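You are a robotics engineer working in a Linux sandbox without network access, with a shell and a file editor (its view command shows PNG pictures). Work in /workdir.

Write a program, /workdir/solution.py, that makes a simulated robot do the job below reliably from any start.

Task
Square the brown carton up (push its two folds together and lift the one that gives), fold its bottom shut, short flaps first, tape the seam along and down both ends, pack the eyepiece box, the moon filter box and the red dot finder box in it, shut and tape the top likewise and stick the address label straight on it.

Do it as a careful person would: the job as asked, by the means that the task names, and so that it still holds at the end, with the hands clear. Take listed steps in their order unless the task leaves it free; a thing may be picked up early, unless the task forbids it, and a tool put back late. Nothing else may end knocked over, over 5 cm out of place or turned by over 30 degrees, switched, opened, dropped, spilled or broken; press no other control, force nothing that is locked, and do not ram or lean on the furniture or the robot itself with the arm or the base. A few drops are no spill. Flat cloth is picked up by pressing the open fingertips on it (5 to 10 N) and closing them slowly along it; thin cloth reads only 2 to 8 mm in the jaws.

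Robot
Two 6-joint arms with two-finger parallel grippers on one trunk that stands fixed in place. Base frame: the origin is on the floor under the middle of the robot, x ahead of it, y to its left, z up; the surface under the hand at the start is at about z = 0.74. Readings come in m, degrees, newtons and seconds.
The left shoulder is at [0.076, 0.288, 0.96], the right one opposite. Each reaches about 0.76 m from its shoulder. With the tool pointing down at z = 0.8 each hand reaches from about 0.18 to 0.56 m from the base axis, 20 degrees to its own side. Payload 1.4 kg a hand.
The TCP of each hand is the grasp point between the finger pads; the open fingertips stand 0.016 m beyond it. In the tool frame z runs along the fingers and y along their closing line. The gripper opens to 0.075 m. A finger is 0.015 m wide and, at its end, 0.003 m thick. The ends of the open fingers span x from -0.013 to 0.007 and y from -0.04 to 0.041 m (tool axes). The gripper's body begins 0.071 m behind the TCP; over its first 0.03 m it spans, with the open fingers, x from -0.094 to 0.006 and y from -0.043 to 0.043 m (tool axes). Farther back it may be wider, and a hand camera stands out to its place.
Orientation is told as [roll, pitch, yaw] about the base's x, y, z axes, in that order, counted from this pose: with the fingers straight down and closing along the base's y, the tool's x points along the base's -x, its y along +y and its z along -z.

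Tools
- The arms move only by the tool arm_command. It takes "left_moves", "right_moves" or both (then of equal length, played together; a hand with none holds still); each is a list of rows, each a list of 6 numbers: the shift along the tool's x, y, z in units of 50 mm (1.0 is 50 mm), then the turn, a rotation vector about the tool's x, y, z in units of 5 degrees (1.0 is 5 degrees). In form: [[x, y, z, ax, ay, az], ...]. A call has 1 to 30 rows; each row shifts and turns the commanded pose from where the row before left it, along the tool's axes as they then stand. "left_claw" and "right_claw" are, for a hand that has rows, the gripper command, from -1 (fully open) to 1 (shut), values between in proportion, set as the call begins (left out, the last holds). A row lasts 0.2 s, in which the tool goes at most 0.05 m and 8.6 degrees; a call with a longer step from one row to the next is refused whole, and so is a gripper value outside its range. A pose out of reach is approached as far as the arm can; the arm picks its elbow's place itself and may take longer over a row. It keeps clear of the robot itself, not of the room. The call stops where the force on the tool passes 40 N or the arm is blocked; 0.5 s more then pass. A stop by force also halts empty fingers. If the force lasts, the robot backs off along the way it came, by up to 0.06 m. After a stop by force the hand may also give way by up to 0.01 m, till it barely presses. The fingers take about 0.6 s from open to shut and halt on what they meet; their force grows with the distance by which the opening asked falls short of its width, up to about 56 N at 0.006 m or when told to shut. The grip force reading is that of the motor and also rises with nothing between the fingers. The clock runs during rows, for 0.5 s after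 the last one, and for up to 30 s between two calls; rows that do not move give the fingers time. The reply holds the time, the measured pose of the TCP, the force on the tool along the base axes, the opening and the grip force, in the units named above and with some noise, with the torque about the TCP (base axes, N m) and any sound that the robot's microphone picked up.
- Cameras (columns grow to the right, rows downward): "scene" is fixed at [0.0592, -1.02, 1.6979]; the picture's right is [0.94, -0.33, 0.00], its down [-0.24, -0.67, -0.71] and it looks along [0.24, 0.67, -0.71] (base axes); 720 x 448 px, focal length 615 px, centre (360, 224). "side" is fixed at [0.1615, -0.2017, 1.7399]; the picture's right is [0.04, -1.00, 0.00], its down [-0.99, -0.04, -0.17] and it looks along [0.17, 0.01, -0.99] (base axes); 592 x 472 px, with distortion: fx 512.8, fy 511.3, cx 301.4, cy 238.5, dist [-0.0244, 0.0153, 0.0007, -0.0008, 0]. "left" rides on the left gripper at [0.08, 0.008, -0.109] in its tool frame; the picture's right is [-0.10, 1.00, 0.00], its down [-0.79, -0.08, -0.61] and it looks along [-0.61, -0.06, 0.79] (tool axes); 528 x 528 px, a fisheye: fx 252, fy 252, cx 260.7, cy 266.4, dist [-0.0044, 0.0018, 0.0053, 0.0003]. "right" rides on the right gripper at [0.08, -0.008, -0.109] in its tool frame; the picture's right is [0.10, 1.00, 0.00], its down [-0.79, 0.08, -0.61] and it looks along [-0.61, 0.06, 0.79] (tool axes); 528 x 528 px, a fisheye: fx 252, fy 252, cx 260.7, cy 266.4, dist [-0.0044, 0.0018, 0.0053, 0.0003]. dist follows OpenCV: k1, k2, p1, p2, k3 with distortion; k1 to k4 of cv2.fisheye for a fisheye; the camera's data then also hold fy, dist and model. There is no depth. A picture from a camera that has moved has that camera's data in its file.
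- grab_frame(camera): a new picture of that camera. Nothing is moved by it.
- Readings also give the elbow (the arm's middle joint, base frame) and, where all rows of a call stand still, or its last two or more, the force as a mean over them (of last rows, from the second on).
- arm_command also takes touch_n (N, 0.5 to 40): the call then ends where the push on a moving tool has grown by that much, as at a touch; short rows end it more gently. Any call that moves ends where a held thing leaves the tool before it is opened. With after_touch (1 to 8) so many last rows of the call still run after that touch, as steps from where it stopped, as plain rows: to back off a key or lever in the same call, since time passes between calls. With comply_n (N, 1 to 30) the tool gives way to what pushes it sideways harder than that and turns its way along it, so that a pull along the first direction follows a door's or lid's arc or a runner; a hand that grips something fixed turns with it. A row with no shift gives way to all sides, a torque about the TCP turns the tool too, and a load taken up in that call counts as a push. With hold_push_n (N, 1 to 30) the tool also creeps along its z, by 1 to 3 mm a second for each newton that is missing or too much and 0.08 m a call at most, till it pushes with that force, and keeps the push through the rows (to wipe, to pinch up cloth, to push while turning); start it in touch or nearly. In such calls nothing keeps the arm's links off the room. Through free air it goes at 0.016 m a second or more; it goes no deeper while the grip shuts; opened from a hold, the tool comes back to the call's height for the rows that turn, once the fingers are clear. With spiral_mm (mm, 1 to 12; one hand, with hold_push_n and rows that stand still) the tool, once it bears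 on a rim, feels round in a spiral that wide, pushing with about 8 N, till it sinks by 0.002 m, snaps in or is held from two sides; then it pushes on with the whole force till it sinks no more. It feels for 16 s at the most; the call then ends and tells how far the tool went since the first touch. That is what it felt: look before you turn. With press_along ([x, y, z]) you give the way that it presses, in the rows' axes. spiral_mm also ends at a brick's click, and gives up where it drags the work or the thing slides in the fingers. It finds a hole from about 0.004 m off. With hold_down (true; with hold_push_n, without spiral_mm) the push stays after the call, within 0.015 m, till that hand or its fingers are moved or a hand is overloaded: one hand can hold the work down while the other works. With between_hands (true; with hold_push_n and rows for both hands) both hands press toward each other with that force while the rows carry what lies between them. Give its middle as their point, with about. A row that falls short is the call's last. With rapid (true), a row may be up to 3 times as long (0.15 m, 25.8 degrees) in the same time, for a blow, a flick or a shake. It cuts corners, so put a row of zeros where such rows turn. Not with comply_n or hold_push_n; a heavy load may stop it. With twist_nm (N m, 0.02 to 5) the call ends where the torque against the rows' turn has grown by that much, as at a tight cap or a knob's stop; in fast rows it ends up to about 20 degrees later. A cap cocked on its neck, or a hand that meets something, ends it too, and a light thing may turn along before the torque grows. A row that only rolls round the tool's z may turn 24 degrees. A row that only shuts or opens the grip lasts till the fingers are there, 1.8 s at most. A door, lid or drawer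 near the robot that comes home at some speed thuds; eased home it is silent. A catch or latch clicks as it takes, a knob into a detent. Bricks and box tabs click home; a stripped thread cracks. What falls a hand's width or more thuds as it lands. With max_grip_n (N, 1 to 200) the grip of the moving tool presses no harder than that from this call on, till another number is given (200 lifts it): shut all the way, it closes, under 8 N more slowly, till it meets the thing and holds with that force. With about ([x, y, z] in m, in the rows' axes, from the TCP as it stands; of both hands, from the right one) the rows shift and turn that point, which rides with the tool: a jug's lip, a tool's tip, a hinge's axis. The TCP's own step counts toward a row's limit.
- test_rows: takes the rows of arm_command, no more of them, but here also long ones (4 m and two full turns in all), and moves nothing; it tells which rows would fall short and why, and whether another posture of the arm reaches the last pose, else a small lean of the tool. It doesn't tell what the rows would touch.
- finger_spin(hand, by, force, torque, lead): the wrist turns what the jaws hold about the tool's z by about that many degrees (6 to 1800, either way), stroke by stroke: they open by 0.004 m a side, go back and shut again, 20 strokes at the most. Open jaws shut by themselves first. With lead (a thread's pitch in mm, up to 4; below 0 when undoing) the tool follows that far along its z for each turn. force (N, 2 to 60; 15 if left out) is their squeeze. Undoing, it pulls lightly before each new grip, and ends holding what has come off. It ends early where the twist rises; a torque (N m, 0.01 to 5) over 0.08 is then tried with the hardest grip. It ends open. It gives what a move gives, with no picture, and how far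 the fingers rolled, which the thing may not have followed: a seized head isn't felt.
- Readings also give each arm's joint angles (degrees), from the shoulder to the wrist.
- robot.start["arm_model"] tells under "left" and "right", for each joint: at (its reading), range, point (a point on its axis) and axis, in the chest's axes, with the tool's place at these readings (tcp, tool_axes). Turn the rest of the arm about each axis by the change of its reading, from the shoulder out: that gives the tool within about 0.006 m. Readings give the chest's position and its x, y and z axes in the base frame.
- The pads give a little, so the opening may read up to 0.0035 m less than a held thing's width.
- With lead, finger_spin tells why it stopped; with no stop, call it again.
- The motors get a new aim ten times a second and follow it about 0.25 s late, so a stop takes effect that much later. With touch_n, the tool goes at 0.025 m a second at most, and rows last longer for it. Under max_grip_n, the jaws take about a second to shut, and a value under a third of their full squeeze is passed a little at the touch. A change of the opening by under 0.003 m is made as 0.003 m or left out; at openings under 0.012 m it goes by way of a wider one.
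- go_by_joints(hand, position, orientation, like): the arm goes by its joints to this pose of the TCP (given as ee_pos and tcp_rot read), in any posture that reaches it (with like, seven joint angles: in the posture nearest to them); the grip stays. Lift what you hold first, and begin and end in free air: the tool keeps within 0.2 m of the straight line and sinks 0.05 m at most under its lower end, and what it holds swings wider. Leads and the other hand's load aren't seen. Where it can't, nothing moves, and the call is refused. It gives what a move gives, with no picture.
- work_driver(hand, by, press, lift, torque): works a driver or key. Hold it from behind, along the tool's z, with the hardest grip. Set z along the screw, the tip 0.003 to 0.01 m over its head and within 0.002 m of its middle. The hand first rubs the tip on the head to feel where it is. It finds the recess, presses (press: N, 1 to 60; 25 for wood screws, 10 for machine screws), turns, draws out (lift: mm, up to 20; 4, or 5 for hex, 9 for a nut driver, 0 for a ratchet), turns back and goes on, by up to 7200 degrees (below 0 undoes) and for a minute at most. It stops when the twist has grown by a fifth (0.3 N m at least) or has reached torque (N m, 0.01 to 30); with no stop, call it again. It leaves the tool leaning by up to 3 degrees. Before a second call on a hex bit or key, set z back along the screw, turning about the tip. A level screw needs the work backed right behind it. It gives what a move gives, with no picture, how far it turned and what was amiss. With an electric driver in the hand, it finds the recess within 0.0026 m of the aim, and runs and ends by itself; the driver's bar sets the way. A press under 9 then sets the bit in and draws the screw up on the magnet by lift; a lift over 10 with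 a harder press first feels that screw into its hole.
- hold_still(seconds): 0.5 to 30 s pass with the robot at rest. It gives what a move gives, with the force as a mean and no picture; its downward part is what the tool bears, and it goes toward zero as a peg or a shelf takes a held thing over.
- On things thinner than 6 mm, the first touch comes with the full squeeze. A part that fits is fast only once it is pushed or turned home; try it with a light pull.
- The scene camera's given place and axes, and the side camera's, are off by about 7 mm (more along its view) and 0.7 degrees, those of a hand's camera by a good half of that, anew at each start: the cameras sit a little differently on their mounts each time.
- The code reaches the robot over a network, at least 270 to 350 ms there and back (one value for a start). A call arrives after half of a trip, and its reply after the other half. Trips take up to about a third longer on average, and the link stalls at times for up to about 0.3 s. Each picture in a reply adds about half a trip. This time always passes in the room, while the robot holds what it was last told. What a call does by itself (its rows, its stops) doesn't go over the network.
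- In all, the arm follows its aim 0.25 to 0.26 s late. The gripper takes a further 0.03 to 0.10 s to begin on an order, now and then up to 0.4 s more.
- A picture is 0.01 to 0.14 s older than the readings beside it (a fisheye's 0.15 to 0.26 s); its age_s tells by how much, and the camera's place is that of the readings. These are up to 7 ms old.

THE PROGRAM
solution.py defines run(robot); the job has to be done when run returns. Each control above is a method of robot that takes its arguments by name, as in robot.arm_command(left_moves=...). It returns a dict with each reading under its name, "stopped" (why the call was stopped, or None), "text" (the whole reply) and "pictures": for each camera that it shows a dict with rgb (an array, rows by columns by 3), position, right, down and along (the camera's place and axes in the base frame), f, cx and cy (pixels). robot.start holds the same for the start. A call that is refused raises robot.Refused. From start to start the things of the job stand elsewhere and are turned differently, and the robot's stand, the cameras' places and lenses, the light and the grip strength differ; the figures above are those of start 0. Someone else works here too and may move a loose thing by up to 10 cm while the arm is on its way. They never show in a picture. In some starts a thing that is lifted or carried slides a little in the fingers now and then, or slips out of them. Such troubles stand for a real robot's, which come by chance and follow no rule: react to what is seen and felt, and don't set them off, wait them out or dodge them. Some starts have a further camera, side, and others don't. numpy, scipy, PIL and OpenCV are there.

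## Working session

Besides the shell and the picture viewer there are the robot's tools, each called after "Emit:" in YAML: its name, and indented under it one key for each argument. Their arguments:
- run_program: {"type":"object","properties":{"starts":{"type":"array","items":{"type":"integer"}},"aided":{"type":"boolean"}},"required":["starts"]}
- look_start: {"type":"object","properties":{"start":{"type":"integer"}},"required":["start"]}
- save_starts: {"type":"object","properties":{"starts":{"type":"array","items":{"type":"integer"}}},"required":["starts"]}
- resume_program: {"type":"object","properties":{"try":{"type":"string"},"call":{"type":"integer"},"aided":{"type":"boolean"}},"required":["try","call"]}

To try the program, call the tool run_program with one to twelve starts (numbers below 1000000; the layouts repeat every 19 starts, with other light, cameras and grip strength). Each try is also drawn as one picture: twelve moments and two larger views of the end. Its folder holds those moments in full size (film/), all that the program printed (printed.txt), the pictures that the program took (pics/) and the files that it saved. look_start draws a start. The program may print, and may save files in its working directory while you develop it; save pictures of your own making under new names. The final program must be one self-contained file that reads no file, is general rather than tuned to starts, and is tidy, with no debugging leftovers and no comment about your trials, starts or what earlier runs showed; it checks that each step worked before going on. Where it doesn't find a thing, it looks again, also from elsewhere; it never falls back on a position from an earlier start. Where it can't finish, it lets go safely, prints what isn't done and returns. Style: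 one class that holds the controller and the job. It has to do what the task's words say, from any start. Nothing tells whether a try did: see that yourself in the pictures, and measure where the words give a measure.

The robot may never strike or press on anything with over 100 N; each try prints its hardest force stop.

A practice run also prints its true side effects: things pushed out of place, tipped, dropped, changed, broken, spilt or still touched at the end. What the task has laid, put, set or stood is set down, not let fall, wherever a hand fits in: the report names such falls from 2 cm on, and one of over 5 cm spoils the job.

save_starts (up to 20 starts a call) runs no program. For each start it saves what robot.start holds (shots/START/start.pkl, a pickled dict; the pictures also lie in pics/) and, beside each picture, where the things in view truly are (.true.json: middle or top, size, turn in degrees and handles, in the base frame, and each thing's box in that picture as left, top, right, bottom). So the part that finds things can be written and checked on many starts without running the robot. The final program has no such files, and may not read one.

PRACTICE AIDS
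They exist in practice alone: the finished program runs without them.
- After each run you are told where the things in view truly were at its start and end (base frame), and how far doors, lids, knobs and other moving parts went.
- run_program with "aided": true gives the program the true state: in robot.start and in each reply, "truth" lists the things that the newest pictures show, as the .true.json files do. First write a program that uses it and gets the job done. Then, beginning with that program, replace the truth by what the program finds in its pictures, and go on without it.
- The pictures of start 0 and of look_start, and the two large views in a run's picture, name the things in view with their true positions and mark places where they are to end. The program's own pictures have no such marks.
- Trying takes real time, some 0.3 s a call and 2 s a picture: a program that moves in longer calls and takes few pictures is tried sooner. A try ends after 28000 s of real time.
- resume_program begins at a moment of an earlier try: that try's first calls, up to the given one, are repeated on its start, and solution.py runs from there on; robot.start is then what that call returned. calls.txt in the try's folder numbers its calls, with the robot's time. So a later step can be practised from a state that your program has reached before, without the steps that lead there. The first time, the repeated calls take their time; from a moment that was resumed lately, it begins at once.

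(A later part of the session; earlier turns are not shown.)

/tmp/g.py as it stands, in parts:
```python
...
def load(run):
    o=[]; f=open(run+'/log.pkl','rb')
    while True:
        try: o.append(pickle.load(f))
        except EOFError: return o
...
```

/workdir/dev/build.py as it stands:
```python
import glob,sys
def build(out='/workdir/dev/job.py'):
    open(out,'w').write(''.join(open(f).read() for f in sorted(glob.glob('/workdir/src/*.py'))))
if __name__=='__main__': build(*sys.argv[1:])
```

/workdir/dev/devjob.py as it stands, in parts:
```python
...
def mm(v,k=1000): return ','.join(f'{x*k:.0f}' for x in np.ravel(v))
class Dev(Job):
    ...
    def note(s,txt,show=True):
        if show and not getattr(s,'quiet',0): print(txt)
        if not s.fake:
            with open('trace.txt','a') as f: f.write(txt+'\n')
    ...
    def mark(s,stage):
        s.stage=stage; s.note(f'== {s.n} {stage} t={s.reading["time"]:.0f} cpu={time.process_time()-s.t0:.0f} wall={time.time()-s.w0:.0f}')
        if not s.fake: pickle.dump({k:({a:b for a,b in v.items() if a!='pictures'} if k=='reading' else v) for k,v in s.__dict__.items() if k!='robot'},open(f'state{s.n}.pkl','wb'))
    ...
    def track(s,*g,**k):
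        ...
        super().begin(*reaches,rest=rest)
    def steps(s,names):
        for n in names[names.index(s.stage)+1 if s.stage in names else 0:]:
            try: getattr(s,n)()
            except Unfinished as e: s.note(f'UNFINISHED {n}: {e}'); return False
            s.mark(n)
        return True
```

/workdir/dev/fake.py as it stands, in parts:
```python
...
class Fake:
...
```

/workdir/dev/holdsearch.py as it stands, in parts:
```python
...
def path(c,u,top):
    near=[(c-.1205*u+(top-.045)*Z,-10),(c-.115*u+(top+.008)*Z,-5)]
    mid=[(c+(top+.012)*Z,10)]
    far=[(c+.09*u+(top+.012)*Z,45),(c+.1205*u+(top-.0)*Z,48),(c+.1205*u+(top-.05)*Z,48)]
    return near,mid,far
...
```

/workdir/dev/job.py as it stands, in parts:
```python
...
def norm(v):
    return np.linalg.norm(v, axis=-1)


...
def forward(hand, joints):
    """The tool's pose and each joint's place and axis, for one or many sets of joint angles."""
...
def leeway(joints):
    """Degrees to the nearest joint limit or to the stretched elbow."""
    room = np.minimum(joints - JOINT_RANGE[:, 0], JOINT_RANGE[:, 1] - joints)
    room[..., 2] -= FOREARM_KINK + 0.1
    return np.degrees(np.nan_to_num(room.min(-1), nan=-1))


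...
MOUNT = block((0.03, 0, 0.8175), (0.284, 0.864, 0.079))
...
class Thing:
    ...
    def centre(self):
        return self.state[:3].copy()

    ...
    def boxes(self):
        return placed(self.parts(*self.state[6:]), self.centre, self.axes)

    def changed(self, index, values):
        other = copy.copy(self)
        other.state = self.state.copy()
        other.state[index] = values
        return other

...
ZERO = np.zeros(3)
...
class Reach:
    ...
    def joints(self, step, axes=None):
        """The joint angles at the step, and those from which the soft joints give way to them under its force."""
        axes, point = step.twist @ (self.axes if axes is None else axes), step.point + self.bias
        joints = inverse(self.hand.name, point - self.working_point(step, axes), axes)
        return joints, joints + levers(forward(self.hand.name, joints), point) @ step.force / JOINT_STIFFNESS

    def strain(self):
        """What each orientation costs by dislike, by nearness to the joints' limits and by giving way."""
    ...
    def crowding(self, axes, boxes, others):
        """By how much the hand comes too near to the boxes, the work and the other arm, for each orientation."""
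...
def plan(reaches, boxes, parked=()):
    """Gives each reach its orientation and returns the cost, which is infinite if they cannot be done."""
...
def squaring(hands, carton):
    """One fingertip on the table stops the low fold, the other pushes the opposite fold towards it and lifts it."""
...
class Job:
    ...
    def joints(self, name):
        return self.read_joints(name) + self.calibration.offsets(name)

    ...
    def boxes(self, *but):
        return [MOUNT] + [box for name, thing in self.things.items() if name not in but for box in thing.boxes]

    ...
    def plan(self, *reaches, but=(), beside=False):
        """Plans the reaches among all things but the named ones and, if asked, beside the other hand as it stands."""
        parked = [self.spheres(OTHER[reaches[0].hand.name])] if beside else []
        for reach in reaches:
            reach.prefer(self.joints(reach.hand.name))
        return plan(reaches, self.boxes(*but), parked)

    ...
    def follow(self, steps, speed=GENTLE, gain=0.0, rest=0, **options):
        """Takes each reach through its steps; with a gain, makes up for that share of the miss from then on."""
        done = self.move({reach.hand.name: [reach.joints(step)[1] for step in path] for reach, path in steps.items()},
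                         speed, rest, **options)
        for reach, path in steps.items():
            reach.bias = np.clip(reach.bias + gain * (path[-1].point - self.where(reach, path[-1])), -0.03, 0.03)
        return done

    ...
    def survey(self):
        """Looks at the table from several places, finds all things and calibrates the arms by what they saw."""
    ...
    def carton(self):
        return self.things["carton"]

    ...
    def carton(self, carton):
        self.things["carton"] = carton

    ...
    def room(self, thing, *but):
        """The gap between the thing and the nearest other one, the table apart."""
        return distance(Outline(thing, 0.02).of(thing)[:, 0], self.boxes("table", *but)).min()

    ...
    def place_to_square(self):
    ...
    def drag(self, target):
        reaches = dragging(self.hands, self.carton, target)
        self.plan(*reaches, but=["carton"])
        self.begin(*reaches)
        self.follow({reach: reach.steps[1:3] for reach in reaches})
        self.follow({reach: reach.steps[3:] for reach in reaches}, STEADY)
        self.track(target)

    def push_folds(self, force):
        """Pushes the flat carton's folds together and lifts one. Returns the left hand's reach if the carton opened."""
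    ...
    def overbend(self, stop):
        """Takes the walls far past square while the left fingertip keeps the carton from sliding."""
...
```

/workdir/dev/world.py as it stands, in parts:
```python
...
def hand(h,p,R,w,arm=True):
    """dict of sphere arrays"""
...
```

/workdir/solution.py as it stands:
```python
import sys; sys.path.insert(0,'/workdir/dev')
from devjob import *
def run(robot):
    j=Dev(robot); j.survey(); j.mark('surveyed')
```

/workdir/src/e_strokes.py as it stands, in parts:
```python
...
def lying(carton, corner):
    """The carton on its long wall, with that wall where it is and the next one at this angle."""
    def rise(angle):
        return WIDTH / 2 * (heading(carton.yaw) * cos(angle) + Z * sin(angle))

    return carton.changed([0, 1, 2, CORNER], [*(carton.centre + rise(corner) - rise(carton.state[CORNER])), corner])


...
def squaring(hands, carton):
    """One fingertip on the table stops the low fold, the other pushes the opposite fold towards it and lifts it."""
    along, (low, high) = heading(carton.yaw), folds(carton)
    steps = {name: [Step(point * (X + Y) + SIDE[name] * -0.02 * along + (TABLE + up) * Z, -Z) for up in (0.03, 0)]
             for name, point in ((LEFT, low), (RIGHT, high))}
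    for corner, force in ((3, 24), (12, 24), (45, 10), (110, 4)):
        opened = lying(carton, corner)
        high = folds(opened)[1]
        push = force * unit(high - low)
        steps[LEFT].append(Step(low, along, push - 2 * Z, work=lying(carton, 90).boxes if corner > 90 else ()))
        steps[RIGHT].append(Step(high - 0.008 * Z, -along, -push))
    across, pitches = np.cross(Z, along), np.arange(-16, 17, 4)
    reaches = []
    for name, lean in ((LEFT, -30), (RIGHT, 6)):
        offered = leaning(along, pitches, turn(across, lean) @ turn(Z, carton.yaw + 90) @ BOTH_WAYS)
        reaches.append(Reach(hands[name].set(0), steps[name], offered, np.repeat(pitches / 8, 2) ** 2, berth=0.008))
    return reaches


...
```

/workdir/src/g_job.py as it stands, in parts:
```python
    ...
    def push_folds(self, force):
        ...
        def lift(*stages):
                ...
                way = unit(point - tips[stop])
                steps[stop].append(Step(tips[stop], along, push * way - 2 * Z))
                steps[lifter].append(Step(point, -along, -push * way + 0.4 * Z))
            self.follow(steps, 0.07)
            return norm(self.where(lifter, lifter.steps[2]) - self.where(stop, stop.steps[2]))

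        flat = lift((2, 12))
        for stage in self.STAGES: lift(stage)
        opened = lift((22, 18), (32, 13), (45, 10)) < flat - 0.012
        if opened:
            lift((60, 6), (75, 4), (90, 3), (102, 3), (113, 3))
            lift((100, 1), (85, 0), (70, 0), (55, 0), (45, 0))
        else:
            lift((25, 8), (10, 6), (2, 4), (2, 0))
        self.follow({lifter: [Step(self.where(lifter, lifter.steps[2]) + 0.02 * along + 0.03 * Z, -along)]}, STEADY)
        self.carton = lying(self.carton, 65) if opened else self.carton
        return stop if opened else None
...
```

```bash
cd /workdir && python dev/build.py && cat runs/013_start4/solution.py | head -60; echo ------; cat runs/017_start4/solution.py | head -60; python - <<'E'
import sys; sys.path.insert(0,'/workdir/dev')
from fake import *; from devjob import *
L=pickle.load(open('/workdir/dev/layouts.pkl','rb'))
for n in range(19):
    t=L[n]; print(n,' '.join(f"{k[:4]} {mm(v.centre[:2])}/{v.yaw:.0f}" for k,v in t.items()))
E
```

```text
import sys; sys.path.insert(0,'/workdir/dev')
from core import *
def run(robot):
    s=Core(robot); s.changes()
    def fr():
        t=s.T['brown carton']; c=V(*t['centre'][:2],0.74); yaw=t['yaw']
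        ex=rot(Z,yaw)@X; return c-0.105*ex,c+0.255*ex,ex,rot(Z,yaw+90)
    A,C,ex,Ry=fr()
    RL=Ry@rot(X,-30)@rot(Y,-5)@DOWN; RR=Ry@rot(X,30)@rot(Y,-10)@DOWN
    s.move({L:[tcp(A-0.018*ex+0.03*Z,RL)],Rt:[tcp(C+0.018*ex+0.03*Z,RR)]})
    s.move({L:[tcp(A-0.018*ex-0.008*Z,RL)],Rt:[tcp(C+0.018*ex-0.008*Z,RR)]},v=0.035); s.show('down')
    dz={h:s.pose(h)[0][2]+0.016*s.pose(h)[1][2,2]-0.74 for h in (L,Rt)}; s.mem.update(dz=dz,A=A,C=C,ex=ex,Ry=Ry); print(dz)
    A=A+dz[L]*Z; C=C+dz[Rt]*Z
    s.servo({L:tcp(A-0.012*ex+0.000*Z,RL),Rt:tcp(C+0.012*ex+0.005*Z,RR)},n=3,tol=0.001); s.show('up')
    s.move({L:[(s.cmd[L][0]+0.016*ex,RL)],Rt:[(s.cmd[Rt][0]-0.016*ex,RR)]},v=0.03); s.show('touch'); s.snap(L); s.snap(Rt); s.mark()
    A=s.pose(L)[0]+0.016*RL[:,2]; C=s.pose(Rt)[0]+0.016*RR[:,2]
    for F,r,z in ((6,30,0),(14,30,0),(14,30,.015),(20,30,.02),(26,30,.02),(26,22,.02),(26,16,.02),(26,10,.02),(26,4,.02)):
        RR=Ry@rot(X,r)@rot(Y,-10)@DOWN; u=unit(C+z*Z-A)
        s.move({L:[loaded(L,*tcp(A,RL),F*u-2*Z,A)],Rt:[loaded(Rt,*tcp(C+z*Z,RR),-F*u+0.5*Z,C+z*Z)]},v=0.05,w=12,hold=1,chk=False); s.show(f'F{F} r{r} W={s.T["left wall"]["now"]}'); 
        if s.T['left wall']['now']>10: break
    s.mark(); s.snap(L); s.snap(Rt)
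------
import sys; sys.path.insert(0,'/workdir/dev')
from core import *
def run(robot):
    s=Core(robot); s.changes()
    ex,Ry=s.mem['ex'],s.mem['Ry']
    RL=Ry@rot(X,-35)@rot(Y,-5)@DOWN; RR=Ry@rot(Y,-10)@DOWN
    arc=lambda t,r=0.151:r*(np.cos(np.radians(t))*ex+np.sin(np.radians(t))*Z)
    s.by(Rt,0.05*Z+0.02*ex)
    s.move({L:[tcp(V(0.40,0.08,0.748),RL),tcp(V(0.405,0.0,0.748),RL)]},v=0.06); s.show('shift')
    t=s.T['brown carton']; A=V(*t['centre'][:2],0.746)-0.108*ex; B=A+0.21*ex
    W=s.T['left wall']['now']; P=lambda t:B+arc(t)-0.035*ex+0.003*Z
    s.move({Rt:[tcp(P(W)+0.03*Z,RR)]}); s.move({Rt:[tcp(P(W),RR)]},v=0.05)
    def go(F,ts,left=True,hold=1):
        Q=[loaded(Rt,*tcp(P(t),RR),F,P(t)) for t in ts]; d={Rt:Q}
        if left: d[L]=[loaded(L,*tcp(A,RL),2*ex-2*Z,A)]*len(Q)
        s.move(d,v=0.1,w=15,hold=hold,chk=False); s.show(f't{ts[-1]} W={s.T["left wall"]["now"]}',(Rt,))
    go(-3*Z-2*ex,[W]); go(-5*Z-4*ex,[80,90]); go(-7*Z-2*ex,[100,110]);
    s.move({L:[tcp(A-0.03*ex+0.02*Z,RL),tcp(A-0.13*ex+0.13*Z,RL)]}); s.show('left off',(Rt,))
    go(-5*Z,[120,130,140],False);  s.snap('scene')
    go(0*Z,[125,110,95,80],False); s.by(Rt,0.03*Z); s.call('hold_still',seconds=2); s.show('2s'); s.mark()
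    s.snap('scene')
0 red  309,6/-128 eyep 395,116/-128 moon 352,61/-128 boar 352,61/-128 feed 515,108/-92 cart 357,-268/-67 sign 608,-255/0 gun 403,-501/-4 tabl 223,0/0
1 red  415,143/121 eyep 487,23/121 moon 451,83/121 boar 451,83/121 feed 626,132/-101 cart 426,-282/-77 sign 700,-172/0 gun 527,-507/-6 tabl 315,0/0
2 red  290,190/168 eyep 427,162/168 moon 358,176/168 boar 358,176/168 feed 543,246/-101 cart 366,-119/-88 sign 590,-100/0 gun 390,-428/-5 tabl 205,0/0
3 red  321,255/93 eyep 328,115/93 moon 325,185/93 boar 325,185/93 feed 514,210/-90 cart 390,-145/-90 sign 609,-98/0 gun 407,-392/-1 tabl 224,0/0
4 red  417,187/-99 eyep 439,325/-99 moon 428,256/-99 boar 428,256/-99 feed 564,160/-90 cart 440,-195/-90 sign 648,-136/0 gun 460,-439/0 tabl 263,0/0
5 red  379,239/122 eyep 453,121/122 moon 416,180/122 boar 416,180/122 feed 590,117/-75 cart 429,-223/-72 sign 655,-200/0 gun 458,-504/6 tabl 270,0/0
6 red  248,104/167 eyep 384,72/167 moon 316,88/167 boar 316,88/167 feed 514,110/-90 cart 390,-245/-90 sign 595,-187/0 gun 408,-488/-0 tabl 210,0/0
7 red  436,159/-101 eyep 462,297/-101 moon 449,228/-101 boar 449,228/-101 feed 611,138/-60 cart 516,-171/-75 sign 757,-160/0 gun 561,-511/-1 tabl 372,0/0
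8 red  288,209/-180 eyep 428,209/-180 moon 358,209/-180 boar 358,209/-180 feed 564,110/-90 cart 440,-245/-90 sign 641,-193/0 gun 456,-488/-6 tabl 256,0/0
9 red  443,129/-53 eyep 359,240/-53 moon 401,184/-53 boar 401,184/-53 feed 596,121/-103 cart 398,-224/-79 sign 640,-170/0 gun 437,-472/-3 tabl 255,0/0
10 red  360,33/-86 eyep 350,173/-86 moon 355,103/-86 boar 355,103/-86 feed 564,110/-90 cart 492,-219/-97 sign 658,-185/0 gun 473,-481/-6 tabl 273,0/0
11 red  362,232/156 eyep 490,174/156 moon 426,203/156 boar 426,203/156 feed 611,180/-111 cart 521,-152/-94 sign 700,-120/0 gun 510,-440/0 tabl 315,0/0
12 red  449,145/-84 eyep 433,285/-84 moon 441,215/-84 feed 587,248/-96 cart 387,-180/-74 boar 441,215/-84 sign 650,-84/0 gun 451,-406/-4 tabl 265,0/0
13 red  334,176/-148 eyep 452,251/-148 moon 393,213/-148 boar 393,213/-148 feed 564,110/-90 cart 440,-245/-90 sign 652,-184/0 gun 461,-487/0 tabl 267,0/0
14 red  236,167/178 eyep 376,163/178 moon 306,165/178 boar 306,165/178 feed 464,160/-90 cart 340,-195/-90 sign 540,-139/0 gun 355,-434/-6 tabl 155,0/0
15 red  310,127/77 eyep 279,-9/77 moon 295,59/77 boar 295,59/77 feed 464,139/-77 cart 296,-247/-90 sign 555,-201/0 gun 358,-502/7 tabl 170,0/0
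16 red  400,226/-100 eyep 425,363/-100 moon 413,295/-100 boar 413,295/-100 feed 566,200/-81 cart 433,-185/-84 sign 648,-115/0 gun 455,-418/-7 tabl 263,0/0
17 red  269,76/-153 eyep 393,140/-153 moon 331,108/-153 boar 331,108/-153 feed 514,110/-90 cart 390,-245/-90 sign 608,-185/0 gun 407,-491/0 tabl 223,0/0
18 red  381,250/39 eyep 271,162/39 moon 326,206/39 boar 326,206/39 feed 493,209/-94 cart 361,-206/-64 sign 590,-150/0 gun 394,-478/1 tabl 205,0/0
```

```bash
cd /workdir && cat tools/layouts.py | head -40; python tools/layouts.py; cat dev/lab.py
```

```text
import sys,glob,json; sys.path.insert(0,'/workdir/dev')
from geo import *
ims=[]
for n in range(19):
    T={}
    for f in glob.glob(f'shots/{n}/pics/*.true.json'):
        for t in json.load(open(f))['things']: T[t['name']]=t
    g=lambda k:(f"{T[k]['centre'][0]:.3f},{T[k]['centre'][1]:+.3f},{T[k]['yaw']:.0f}" if k in T else '-')
    print(n,'C',g('brown carton'),'B',g('goods board'),'L',g('address label'),'G',g('red tape gun'),'side' if glob.glob(f'shots/{n}/pics/*side.png') else '')
    c=loadcam(glob.glob(f'shots/{n}/pics/*scene.png')[0]); o=np.ascontiguousarray(c.ortho(.74,.1,.8,-.7,.5,.003)[...,::-1])
    for x in np.arange(.2,.8,.1): cv2.line(o,(0,int((.8-x)/.003)),(8,int((.8-x)/.003)),(0,255,255),1)
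    for y in np.arange(-.6,.5,.2): cv2.line(o,(int((.5-y)/.003),225),(int((.5-y)/.003),233),(0,255,255),1)
    cv2.putText(o,str(n),(12,18),0,.6,(0,255,255),2); ims.append(o)
ims.append(ims[0]*0)
cv2.imwrite('v/m.png',np.vstack([np.hstack(ims[i:i+4]) for i in range(0,20,4)]))
0 C 0.328,-0.199,-67 B 0.352,+0.061,-128 L 0.515,+0.108,-92 G - side
1 C 0.409,-0.209,-77 B 0.451,+0.083,121 L 0.626,+0.132,-101 G - side
2 C 0.363,-0.044,-88 B 0.358,+0.176,168 L 0.543,+0.246,-101 G - side
3 C 0.390,-0.070,-90 B 0.325,+0.185,93 L 0.514,+0.210,-90 G - side
4 C 0.440,-0.120,-90 B 0.428,+0.256,-99 L 0.564,+0.160,-90 G - side
5 C 0.406,-0.152,-72 B 0.416,+0.180,122 L 0.590,+0.117,-75 G - side
6 C 0.390,-0.170,-90 B 0.316,+0.088,167 L 0.514,+0.110,-90 G - side
7 C 0.497,-0.099,-75 B 0.449,+0.228,-101 L 0.611,+0.138,-60 G - side
8 C 0.440,-0.170,-90 B 0.358,+0.209,-180 L 0.564,+0.110,-90 G - side
9 C 0.384,-0.150,-79 B 0.401,+0.184,-53 L 0.596,+0.121,-103 G - side
10 C - B 0.355,+0.103,-86 L 0.564,+0.110,-90 G - side
11 C - B 0.426,+0.203,156 L 0.611,+0.180,-111 G - side
12 C 0.366,-0.108,-74 B - L 0.587,+0.248,-96 G - side
13 C 0.440,-0.170,-90 B 0.393,+0.213,-148 L 0.564,+0.110,-90 G - side
14 C 0.340,-0.120,-90 B 0.306,+0.165,178 L 0.464,+0.160,-90 G - side
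15 C 0.296,-0.172,-90 B 0.295,+0.059,77 L 0.464,+0.139,-77 G - side
16 C 0.425,-0.110,-84 B 0.413,+0.295,-100 L 0.566,+0.200,-81 G - side
17 C 0.390,-0.170,-90 B 0.331,+0.108,-153 L 0.514,+0.110,-90 G - side
18 C 0.328,-0.139,-64 B 0.326,+0.206,39 L 0.493,+0.209,-94 G - side
import sys,json,glob,time,pickle,os; sys.path.insert(0,'/workdir/dev')
from job import *
np.set_printoptions(precision=3,suppress=True,linewidth=200)
def qread(r,h): return inverse(h,vec(*r[h+'_ee_pos']),Rotation.from_euler('xyz',r[h+'_tcp_rot'],degrees=True).as_matrix()@TOOL_DOWN)
def loadview(f):
    d=json.load(open(f[:-4]+'.json')); d['rgb']=cv2.imread(f)[...,::-1].copy(); name=[k for k in('left','right','scene') if k in os.path.basename(f).split('.')[0].split('_')[:2]][0]
    v=View(name,d,qread(d['r'],name) if name in HANDS else None); v.r=d['r']; v.T={t['name'].replace('brown carton ',''):t for t in d.get('truth') or []}; v.f=f; return v
def domask(v,cal):
    S=[arm_spheres(h,qread(v.r,h)+cal.offsets(h),hand_spheres(h,v.r[h+'_grip_width'])) for h in HANDS]
    v.mask(np.vstack([s[0] for s in S]),np.concatenate([s[1] for s in S]))
def sight(views,cal):
    s=Sight(views,cal)
    for v in s.views: domask(v,cal)
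    return s
def overlay(v,things,k=1.5,col=(0,255,255),about=None,half=None,H=400,gam=1):
    im=np.uint8(255*(v.rgb[...,::-1]/255.)**gam); im[v.free==0]//=2; M=np.array([[k,0,k/2-.5],[0,k,k/2-.5]]); size=(int(im.shape[1]*k),int(im.shape[0]*k))
    if about is not None: u,w=v.project(about); k=H/2/(half*v.focus[0]/norm(about-v.eye)); M=np.array([[k,0,H/2-k*u],[0,k,H/2-k*w]]); size=(H,H)
    im=cv2.warpAffine(im,M,size,flags=cv2.INTER_CUBIC); bx=[b for t in things for b in t.boxes]
    for t in things:
        e=Outline(t,.004).of(t)
        for u,w in v.project(e[v.sees_edges(e,bx),0])@M[:,:2].T+M[:,2]: cv2.circle(im,(int(u*4),int(w*4)),2,col,-1,cv2.LINE_AA,2)
    return im
def grid(ims,cols,f='/workdir/v/m.png'):
    H=max(i.shape[0] for i in ims); ims=[np.pad(i,((0,H-i.shape[0]),(0,0),(0,0))) for i in ims]
    rows=[np.hstack(ims[i:i+cols]) for i in range(0,len(ims),cols)]; W=max(r.shape[1] for r in rows); cv2.imwrite(f,np.vstack([np.pad(r,((0,0),(0,W-r.shape[1]),(0,0))) for r in rows]))
def truth_things(T):
    o={}
    for k in GOODS:
        if k in T: o[k]=Thing(solid,T[k]["centre"],T[k]["yaw"],shape=GOODS[k][0],colour=GOODS[k][1])
    if 'goods board' in T: o['board']=Thing(solid,T["goods board"]["centre"],T["goods board"]["yaw"],shape=BOARD)
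    if 'red tape gun' in T: o['gun']=Thing(gun_parts,T['red tape gun']['centre'],T['red tape gun']['yaw'])
    if 'address label' in T: o['feeder']=Thing(feeder_parts,T['address label']['centre'],T['address label']['yaw'])
    if 'brown carton' in T: t=T['brown carton']; o['carton']=Thing(carton_parts,vec(*t['centre'][:2],TABLE+PLY+.075*sin(2))+.075*heading(t['yaw']),t['yaw'],0,90,[2]+[0]*8)
    return o
```

View /workdir/v/m.png

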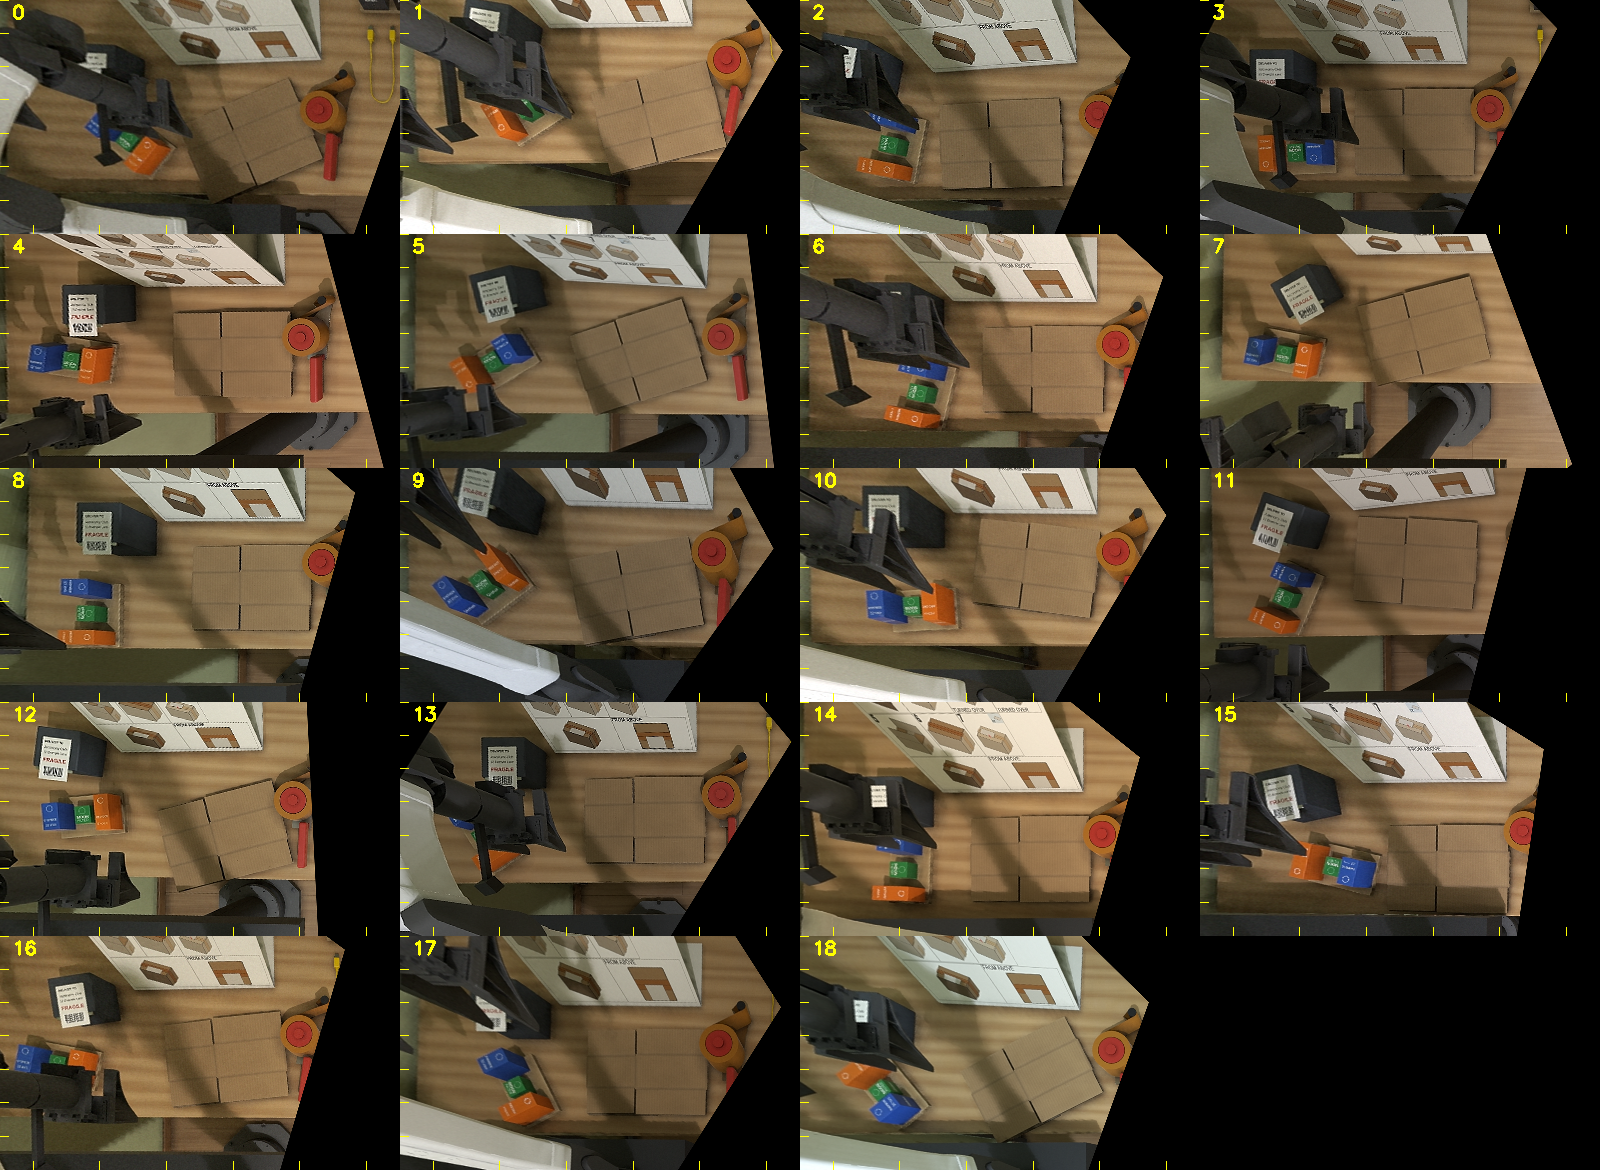

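```bash
cd /workdir && cat > /tmp/sq.py <<'E'
import sys; sys.path.insert(0,'/workdir/dev')
from fake import *; from devjob import *
j=Dev(Fake(4)); j.survey()
c0=j.carton
for x,y,yaw in [(.44,-.195,-90),(.40,-.10,-90),(.36,-.10,-90),(.44,-.10,-90),(.40,-.05,-90),(.40,-.15,-90),(.40,-.15,-75),(.48,-.10,-90),(.48,-.15,-80),(.32,-.15,-90)]:
    c=c0.changed([0,1,3],(x,y,yaw)); o=f'{x},{y},{yaw}'
    for r in squaring(j.hands,c):
        st=r.strain(); i=st.argmin(); ax=r.offered[i]
        rooms=[];lags=[]
        for s in r.steps:
            q,p=r.joints(s,ax); rooms.append(min(leeway(q),leeway(p)+3)); lags.append(norm(forward(r.hand.name,p).tcp-forward(r.hand.name,q).tcp))
        o+=f'\n   {r.hand.name} i{i} st{st[i]:.1f} dis{r.dislike[i]:.1f} room {mm(rooms,1)} lag {mm(lags)} crowd {mm(r.crowding(ax[None],[MOUNT]+j.things["table"].boxes,[]))}'
    print(o, round(plan(squaring(j.hands,c),[MOUNT]+j.things["table"].boxes),1))
E
python /tmp/sq.py; grep -n "F[0-9]" runs/013_start4/printed.txt | cut -c1-260; cat runs/014_start4/solution.py; cut -c1-260 runs/014_start4/printed.txt | tail -20
```

```text
0.44,-0.195,-90
   left i2 st10.0 dis2.2 room 37,41,36,36,36,36 lag 0,0,113,118,52,18 crowd 7
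   right i8 st10.4 dis0.0 room 37,42,38,35,27,22 lag 0,0,124,122,47,15 crowd 0 26.4
0.4,-0.1,-90
   left i6 st2.8 dis0.2 room 55,54,43,42,53,58 lag 0,0,100,104,46,15 crowd 7
   right i8 st3.8 dis0.0 room 47,51,51,48,34,24 lag 0,0,109,107,42,15 crowd 0 12.7
0.36,-0.1,-90
   left i6 st1.9 dis0.2 room 43,42,44,43,45,45 lag 0,0,96,100,44,15 crowd 7
   right i8 st1.8 dis0.0 room 41,39,39,40,38,29 lag 0,0,101,100,39,14 crowd 0 9.7
0.44,-0.1,-90
   left i6 st4.6 dis0.2 room 48,53,43,42,52,52 lag 0,0,106,110,48,16 crowd 7
   right i8 st7.1 dis0.0 room 41,46,46,42,29,17 lag 0,0,117,115,45,16 crowd 0 17.7
0.4,-0.05,-90
   left i8 st1.2 dis0.0 room 51,50,42,41,50,50 lag 0,0,94,98,43,14 crowd 7
   right i8 st4.8 dis0.0 room 48,51,52,49,34,20 lag 0,0,111,109,44,16 crowd 0 12.0
0.4,-0.15,-90
   left i4 st5.5 dis1.0 room 52,57,44,43,53,55 lag 0,0,106,111,49,16 crowd 7
   right i8 st4.9 dis0.0 room 45,51,49,46,34,26 lag 0,0,111,110,42,14 crowd 0 16.4
0.4,-0.15,-75
   left i0 st12.4 dis4.0 room 44,43,47,46,48,48 lag 0,0,115,120,52,18 crowd 7
   right i6 st12.8 dis0.2 room 31,36,27,25,21,18 lag 0,0,128,125,48,14 crowd 0 31.2
0.48,-0.1,-90
   left i6 st7.5 dis0.2 room 39,44,42,41,42,42 lag 0,0,113,117,51,17 crowd 7
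   right i10 st12.3 dis0.2 room 40,44,46,42,29,15 lag 0,0,126,124,49,17 crowd 0 25.8
0.48,-0.15,-80
   left i0 st9.9 dis4.0 room 41,45,43,42,43,43 lag 0,0,109,114,50,17 crowd 7
   right i10 st20.5 dis0.2 room 28,33,30,27,22,18 lag 0,0,139,138,54,17 crowd 0 36.4
0.32,-0.15,-90
   left i4 st4.8 dis1.0 room 40,39,43,43,43,43 lag 0,0,104,108,48,16 crowd 7
   right i8 st1.7 dis0.0 room 32,31,30,31,36,33 lag 0,0,101,99,37,13 crowd 0 12.5
2:[10] down |l 410,67,756 e3,-2,10 r0,-1,-0 F-1,1,4 w0 |r 413,-345,757 e1,-2,12 r-0,-0,-0 F0,-1,6 w0 G=460,-439,769,0,0 fT=0
6:[13] up |l 408,65,756 e9,5,11 r-0,-1,0 F1,5,8 w0 |r 412,-329,758 e3,-6,-1 r-1,-0,0 F2,-0,-1 w0 
7:[14] touch |l 408,62,756 e8,18,11 r1,-0,2 F-3,8,9 w0 |r 412,-321,758 e4,-14,-2 r-2,-1,-0 F1,-4,4 w0 C=410,-58,742,-89,0
9:[17] F6 r30 W=2.0 |l 407,56,759 e-1,16,-4 r4,0,1 F-2,4,0 w0 |r 409,-315,762 e5,-21,-5 r-6,-2,-1 F-2,-3,0 w0 C=409,-53,743,-89,1
10:[18] F14 r30 W=2.0 |l 407,54,760 e-2,47,-26 r11,2,4 F-2,10,2 w0 |r 408,-313,762 e17,-52,-17 r-13,-5,-1 F-1,-11,0 w0 
11:[19] F14 r30 W=2.0 |l 407,55,760 e-2,49,-28 r12,2,4 F-2,12,-0 w0 |r 404,-313,767 e13,-51,-26 r-13,-4,-1 F1,-12,-1 w0 
12:[20] F20 r30 W=2.0 |l 407,53,761 e0,71,-47 r17,3,7 F-1,18,1 w0 |r 403,-311,774 e21,-70,-35 r-18,-6,-0 F1,-18,-1 w0 C=408,-52,746,-90,2
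13:[21] F26 r30 W=2.0 |l 407,52,761 e5,91,-67 r23,4,10 F-0,23,1 w0 |r 402,-309,776 e29,-89,-45 r-23,-9,0 F1,-24,0 w0 
14:[22] F26 r22 W=2.0 |l 407,52,761 e5,91,-67 r23,4,10 F-1,23,1 w0 |r 404,-307,778 e31,-95,-39 r-22,-8,-1 F1,-25,0 w0 
15:[23] F26 r16 W=2.0 |l 407,52,761 e5,91,-67 r23,4,10 F-2,25,1 w0 |r 405,-305,778 e30,-99,-34 r-22,-8,-2 F2,-25,0 w0 
16:[24] F26 r10 W=2.0 |l 407,52,761 e5,91,-67 r23,4,10 F-1,23,1 w0 |r 406,-303,777 e27,-102,-29 r-23,-6,-3 F1,-25,-0 w0 
17:[25] F26 r4 W=2.6 |l 407,52,761 e5,91,-67 r23,4,10 F-2,23,1 w0 |r 409,-301,778 e25,-105,-23 r-23,-5,-4 F2,-24,0 w0 C=410,-52,747,-89,3
import sys; sys.path.insert(0,'/workdir/dev')
from core import *
def run(robot):
    s=Core(robot); s.changes()
    ex,Ry=s.mem['ex'],s.mem['Ry']
    RL=Ry@rot(X,-30)@rot(Y,-5)@DOWN; RR=Ry@rot(X,4)@rot(Y,-10)@DOWN
    A=s.pose(L)[0]+0.016*RL[:,2]; C=s.pose(Rt)[0]+0.016*RR[:,2]
    arc=lambda t:0.15*(np.cos(np.radians(t))*ex+np.sin(np.radians(t))*Z)
    B=C-arc(7.5); print(A,C,B)
    def go(F,t,hold=1):
        C=B+arc(t); u=unit(C-A)
        s.move({L:[loaded(L,*tcp(A,RL),F*u-2*Z,A)],Rt:[loaded(Rt,*tcp(C,RR),-F*u,C)]},v=0.08,w=15,hold=hold,chk=False); s.show(f'F{F} t{t} W={s.T["left wall"]["now"]}')
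    for F,t in ((20,10),(14,10),(10,10),(7,10),(7,20),(5,30),(4,45),(3,60),(3,75),(2,90)): go(F,t)
    s.mark(); s.snap('scene'); s.snap(L); s.snap(Rt)
    s.by(Rt,0.04*ex); s.show('off'); s.call('hold_still',seconds=3); s.show('3s'); s.call('hold_still',seconds=10); s.show('13s'); s.mark()
[0.409 0.044 0.748] [ 0.412 -0.3    0.762] [ 0.409 -0.151  0.743]
[26] F20 t10 W=12.4 |l 407,53,761 e1,82,-53 r17,3,7 F-1,22,0 w0 |r 412,-299,785 e19,-90,-12 r-19,-4,-4 F2,-21,3 w0 C=410,-52,742,-89,0 W=12
[27] F14 t10 W=12.3 |l 407,55,760 e-2,59,-34 r12,2,4 F0,15,0 w0 |r 412,-301,785 e13,-66,-6 r-14,-2,-3 F-0,-15,1 w0 
[28] F10 t10 W=12.3 |l 406,56,760 e-2,44,-23 r8,2,3 F-1,11,2 w0 |r 412,-302,785 e9,-49,-3 r-10,-2,-2 F1,-12,1 w0 
[29] F7 t10 W=12.1 |l 406,57,759 e-1,32,-14 r6,1,2 F-2,9,2 w0 |r 412,-303,785 e7,-36,-2 r-7,-1,-2 F1,-8,0 w0 
[30] F7 t20 W=12.1 |l 406,57,759 e-2,33,-16 r6,1,2 F0,9,2 w0 |r 408,-300,804 e3,-39,-7 r-8,-1,-2 F0,-9,-1 w0 C=408,-51,747,-89,3
[31] F5 t30 W=11.7 |l 406,58,759 e-2,25,-11 r5,1,1 F-1,8,2 w0 |r 406,-295,827 e0,-36,-6 r-7,-0,-1 F-0,-7,-0 w0 C=408,-50,755,-90,7
[32] F4 t45 W=11.4 |l 407,61,758 e-1,24,-11 r5,1,2 F1,7,-0 w0 |r 407,-283,858 e1,-42,-5 r-9,0,-1 F-0,-9,2 w0 C=409,-45,764,-90,12 fB=0
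[33] F3 t60 W=30.0 |l 407,61,757 e-0,20,-8 r4,0,1 F-0,4,1 w0 |r 406,-263,885 e-1,-49,-2 r-11,0,-1 F0,-8,2 w0 C=409,-47,760,-90,10 W=30
[34] F3 t75 W=75.5 |l 407,61,757 e-1,20,-9 r4,0,1 F-0,4,0 w0 |r 407,-194,904 e1,-15,2 r-3,-1,-0 F-1,-4,0 w0 C=411,-49,744,-89,1 W=76
[35] F2 t90 W=91.9 |l 406,59,757 e-1,12,-5 r3,0,1 F0,2,-0 w0 |r 406,-155,910 e0,-11,3 r-2,-0,-0 F-1,-3,1 w0 C=410,-53,745,-89,1 W=92
== mark 35 t=52.5 
[39] off |l 405,57,758 e-2,10,-5 r3,0,1 F1,2,-1 w0 |r 407,-190,903 e0,-6,-4 r-2,1,-1 F2,-1,-0 w0 C=408,-55,743,-89,0 W=80
[40] 3s |l 404,56,757 e-2,10,-5 r3,0,1 F-0,1,-1 w0 |r 407,-191,903 e0,-6,-4 r-2,1,-1 F2,-0,0 w0 
[41] 13s |l 404,56,757 e-3,9,-5 r2,0,0 F-0,1,-1 w0 |r 407,-191,903 e0,-6,-4 r-2,1,-1 F1,-0,0 w0 
== mark 41 t=69.7 
```

```bash
cd /workdir && cut -c1-220 runs/017_start4/printed.txt | tail -14; grep -n -i "block" runs/042_start4/*.txt | cut -c1-300 | head; grep -n -i -B3 "block" runs/042_start4/trace.txt | cut -c1-260 | head -20
```

```text
[60] shift |l 402,12,762 e-1,3,1 r-0,0,-0 F-1,1,1 w0 |r 404,-299,930 e-1,-0,-7 r-0,1,-0 F0,0,-1 w0 C=398,-103,742,-89,0 W=70 bT=0 bB=0
[63] t70.5 W=69.9 |r 396,-214,906 e2,-2,4 r-0,-1,0 F0,0,0 w0 C=398,-105,742,-89,0
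[64] t90 W=90.7 |r 394,-156,914 e-0,-4,7 r-1,-1,0 F-2,-1,4 w0 W=91
[65] t110 W=116.0 |r 391,-116,900 e1,-4,9 r0,-1,0 F-1,-1,3 w0 C=396,-127,743,-90,1 W=116
[66] left off |r 391,-114,899 e1,-2,8 r0,-1,0 F-1,-1,2 w0 
[67] t140 W=135.0 |r 390,-70,869 e1,-11,21 r-0,-1,0 F-3,-4,9 w0 W=135
[69] t80 W=81.9 |r 396,-197,912 e-1,-1,-1 r-0,0,-0 F1,1,2 w0 W=82
[71] 2s |l 389,144,883 e-3,-0,-6 r1,1,0 F0,-0,-1 w0 |r 394,-198,937 e-3,-2,-6 r-1,1,-0 F0,0,-1 w0 
== mark 71 t=144.3 
runs/042_start4/printed.txt:9:     > stopped in row 18 (left hand): the arm was blocked (hand on something outside); the commanded pose is now the measured onegrep: runs/042_start4/trace.txt: No such file or directory
```

```bash
cd /workdir && python - <<'E'
import re
p='src/e_strokes.py'; s=open(p).read()
s=s.replace("for corner, force in ((3, 24), (12, 24), (45, 10), (110, 4)):","for corner, force in ((3, 19), (12, 19), (45, 10), (110, 4)):")
s=s.replace("work=lying(carton, 90).boxes if corner > 90 else ()))","))").replace("push - 2 * Z, ))","push - 2 * Z))")
open(p,'w').write(s)
E
python dev/build.py; cat > /tmp/k2.py <<'E'
import sys; sys.path.insert(0,'/workdir/dev')
from fake import *; from devjob import *
for n in map(int,sys.argv[1:]):
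    j=Dev(Fake(n)); j.survey(); t0=time.time()
    try:
        c=j.place_to_square(); R=squaring(j.hands,c); print(n,mm(j.carton.centre),j.carton.yaw.round(),'->',mm(c.centre),c.yaw.round(),round(plan(R,j.boxes('carton')),1),[round(r.cost,1) for r in R],mm(j.room(c,'carton')),mm(j.room(lying(c,135),'carton')),round(time.time()-t0,1))
    except Unfinished as e: print(n,e)
E
python /tmp/k2.py 0 1 2 3 4 5 6 7 8 9 & python /tmp/k2.py 10 11 12 13 14 15 16 17 18; wait
```

```text
10 492,-219,746 -97.0 -> 372,-234,746 -97.0 9.3 [np.float64(9.0), np.float64(0.3)] 13 30 3.6
11 521,-152,746 -94.0 -> 431,-167,746 -94.0 1.0 [np.float64(0.7), np.float64(0.3)] 28 37 3.4
12 387,-180,746 -74.0 -> 357,-150,746 -94.0 2.8 [np.float64(2.8), np.float64(0.0)] 19 42 5.9
13 440,-245,746 -90.0 -> 350,-170,746 -90.0 0.5 [np.float64(0.5), np.float64(0.0)] 58 35 3.6
14 340,-195,746 -90.0 -> 310,-165,746 -100.0 5.4 [np.float64(4.3), np.float64(1.1)] 18 18 3.5
15 296,-247,746 -90.0 -> 296,-232,746 -100.0 5.5 [np.float64(1.5), np.float64(4.0)] 8 5 2.4
16 433,-185,746 -84.0 -> 403,-125,746 -84.0 0.7 [np.float64(0.3), np.float64(0.4)] 64 21 1.8
17 390,-245,746 -90.0 -> 330,-215,746 -100.0 0.5 [np.float64(0.5), np.float64(0.0)] 25 14 3.4
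18 361,-206,746 -64.0 -> 361,-176,746 -94.0 0.3 [np.float64(0.3), np.float64(0.0)] 56 43 1.4
0 357,-268,746 -67.0 -> 447,-238,746 -77.0 12.5 [np.float64(5.8), np.float64(6.7)] 4 11 3.0
1 426,-282,746 -77.0 -> 396,-267,746 -87.0 15.3 [np.float64(12.0), np.float64(3.3)] 24 23 4.4
2 366,-119,746 -88.0 -> 426,-119,746 -98.0 0.2 [np.float64(0.2), np.float64(0.0)] 16 16 2.9
3 390,-145,746 -90.0 -> 360,-130,746 -100.0 1.0 [np.float64(0.0), np.float64(1.0)] 7 7 3.4
4 440,-195,746 -90.0 -> 380,-165,746 -90.0 0.5 [np.float64(0.5), np.float64(0.1)] 36 24 1.3
5 429,-223,746 -72.0 -> 399,-208,746 -92.0 1.8 [np.float64(1.2), np.float64(0.6)] 49 22 5.8
6 390,-245,746 -90.0 -> 360,-215,746 -100.0 8.8 [np.float64(8.8), np.float64(0.0)] 17 28 4.2
7 516,-171,746 -75.0 -> 486,-201,746 -95.0 7.0 [np.float64(4.7), np.float64(2.3)] 63 29 3.9
8 440,-245,746 -90.0 -> 350,-170,746 -90.0 0.5 [np.float64(0.5), np.float64(0.0)] 58 35 3.4
9 398,-224,746 -79.0 -> 398,-194,746 -99.0 1.6 [np.float64(0.7), np.float64(0.9)] 27 23 5.1
```

```bash
cd /workdir && cat > dev/dryrun.py <<'E'
"""python dev/dryrun.py LAYOUTS STEPS  (comma separated) - kinematic dry run"""
import sys; sys.path.insert(0,'/workdir/dev')
from fake import *; from devjob import *
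import traceback
for n in map(int,sys.argv[1].split(',')):
    print('LAYOUT',n); j=Dev(Fake(n)); j.quiet=len(sys.argv)>3
    try: ok=j.steps(['survey']+sys.argv[2].split(',')); print(n,ok,j.stage,round(j.reading['time']),j.n,round(time.process_time()-j.t0))
    except Exception: traceback.print_exc()
E
python - <<'E'
p='/workdir/src/g_job.py'; s=open(p).read()
s=s.replace("""        opened = lift((22, 18), (32, 13), (45, 10)) < flat - 0.012""","""        opened = lift((22, 18), (32, 13), (45, 10)) < flat - 0.012""")
open(p,'w').write(s)
E
python dev/dryrun.py 4 square,stand_up,fold_short_flaps,fold_long_flaps
```

```text
LAYOUT 4
== 0 survey t=0 cpu=0 wall=0
  0 drag l0.9/t18a120c-164 r0.3/t9a90c150
  7 push_folds l0.6/t30a83c-180 r0.8/t6a-90c-180
  25 push_folds l0.5/t30a83c-180 r0.6/t6a-90c-180
  43 push_folds l0.5/t30a83c-180 r0.6/t6a-90c-180
  61 push_folds l0.5/t30a83c-180 r0.6/t6a-90c-180
UNFINISHED square: the carton did not open
4 False survey 134 79 2
```

```bash
cd /workdir && python - <<'E'
p='/workdir/dev/devjob.py'; s=open(p).read()
s=s.replace("    def steps(s,names):","""    def follow(s,steps,*a,**k):
        if s.fake: steps={r:[x._replace(force=ZERO) for x in p] for r,p in steps.items()}
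        return super().follow(steps,*a,**k)
    def steps(s,names):""")
open(p,'w').write(s)
E
python dev/dryrun.py 4,7 square,stand_up,fold_short_flaps,fold_long_flaps; python dev/dryrun.py 0,1,2,3,5,6,10,15 square,stand_up,fold_short_flaps,fold_long_flaps q
```

```text
LAYOUT 4
== 0 survey t=0 cpu=0 wall=0
  0 drag l0.9/t18a120c-164 r0.3/t9a90c150
  7 push_folds l0.6/t30a83c-180 r0.8/t6a-90c-180
  22 overbend r0.1/t9a-90c-165
== 31 square t=54 cpu=2 wall=2
  31 swing l0.4/t45a77c-144 r1.7/t54a-112c153
== 42 stand_up t=74 cpu=4 wall=4
  42 tuck r0.7/t18a-150c-166 l1.2/t56a125c125
  62 tuck l4.2/t63a126c-173 r2.9/t14a125c-55
  81 fold_both l1.0/t27a130c136 r6.3/t27a-110c-121
== 97 fold_short_flaps t=155 cpu=8 wall=8
  97 fold_both l0.5/t54a101c164 r0.0/t27a-110c-72
== 112 fold_long_flaps t=174 cpu=9 wall=9
4 True fold_long_flaps 174 112 9
LAYOUT 7
== 0 survey t=0 cpu=0 wall=0
  0 drag l1.0/t18a150c-134 r0.5/t9a150c135
  7 push_folds l5.0/t30a85c175 r3.2/t7a-129c175
  22 overbend r0.2/t9a-150c150
== 31 square t=56 cpu=8 wall=8
  31 swing l1.0/t36a98c-154 r1.5/t72a-128c150
== 42 stand_up t=79 cpu=11 wall=11
  42 tuck r1.5/t27a-150c-150 l1.2/t49a130c130
  62 tuck l10.5/t54a135c-144 r22.9/t28a130c-50
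  81 fold_both l11.7/t36a176c-144 r1.9/t27a-130c-87
== 96 fold_short_flaps t=158 cpu=14 wall=14
  96 fold_both l0.2/t45a129c-126 r0.3/t63a-100c-54
== 111 fold_long_flaps t=177 cpu=14 wall=14
7 True fold_long_flaps 177 111 14
LAYOUT 0
0 True fold_long_flaps 171 111 14
LAYOUT 1
1 True fold_long_flaps 182 115 16
LAYOUT 2
2 True fold_long_flaps 178 113 9
LAYOUT 3
3 True fold_long_flaps 193 113 11
LAYOUT 5
5 True fold_long_flaps 175 112 13
LAYOUT 6
6 True fold_long_flaps 173 113 16
LAYOUT 10
10 True fold_long_flaps 171 111 14
LAYOUT 15
15 True fold_long_flaps 174 113 13
```

```bash
cd /workdir && rm -f dev/resume.txt && cat > solution.py <<'E'
import sys; sys.path.insert(0,'/workdir/dev')
from devjob import *
class D(Dev):
    STAGES=[(8,13),(8,16),(8,19),(9,22),(10,25),(11,27)]
    def once(s):
        for _ in range(3):
            target=s.place_to_square()
            if np.allclose(target.state,s.carton.state): break
            s.drag(target)
        s.mark('dragged'); stop=s.push_folds(24); s.note(f'opened {bool(stop)}')
        if stop: s.overbend(stop)
        s.track(s.carton)
def run(robot):
    D(robot).steps(['survey','once'])
E
```

```text
(no output)
```

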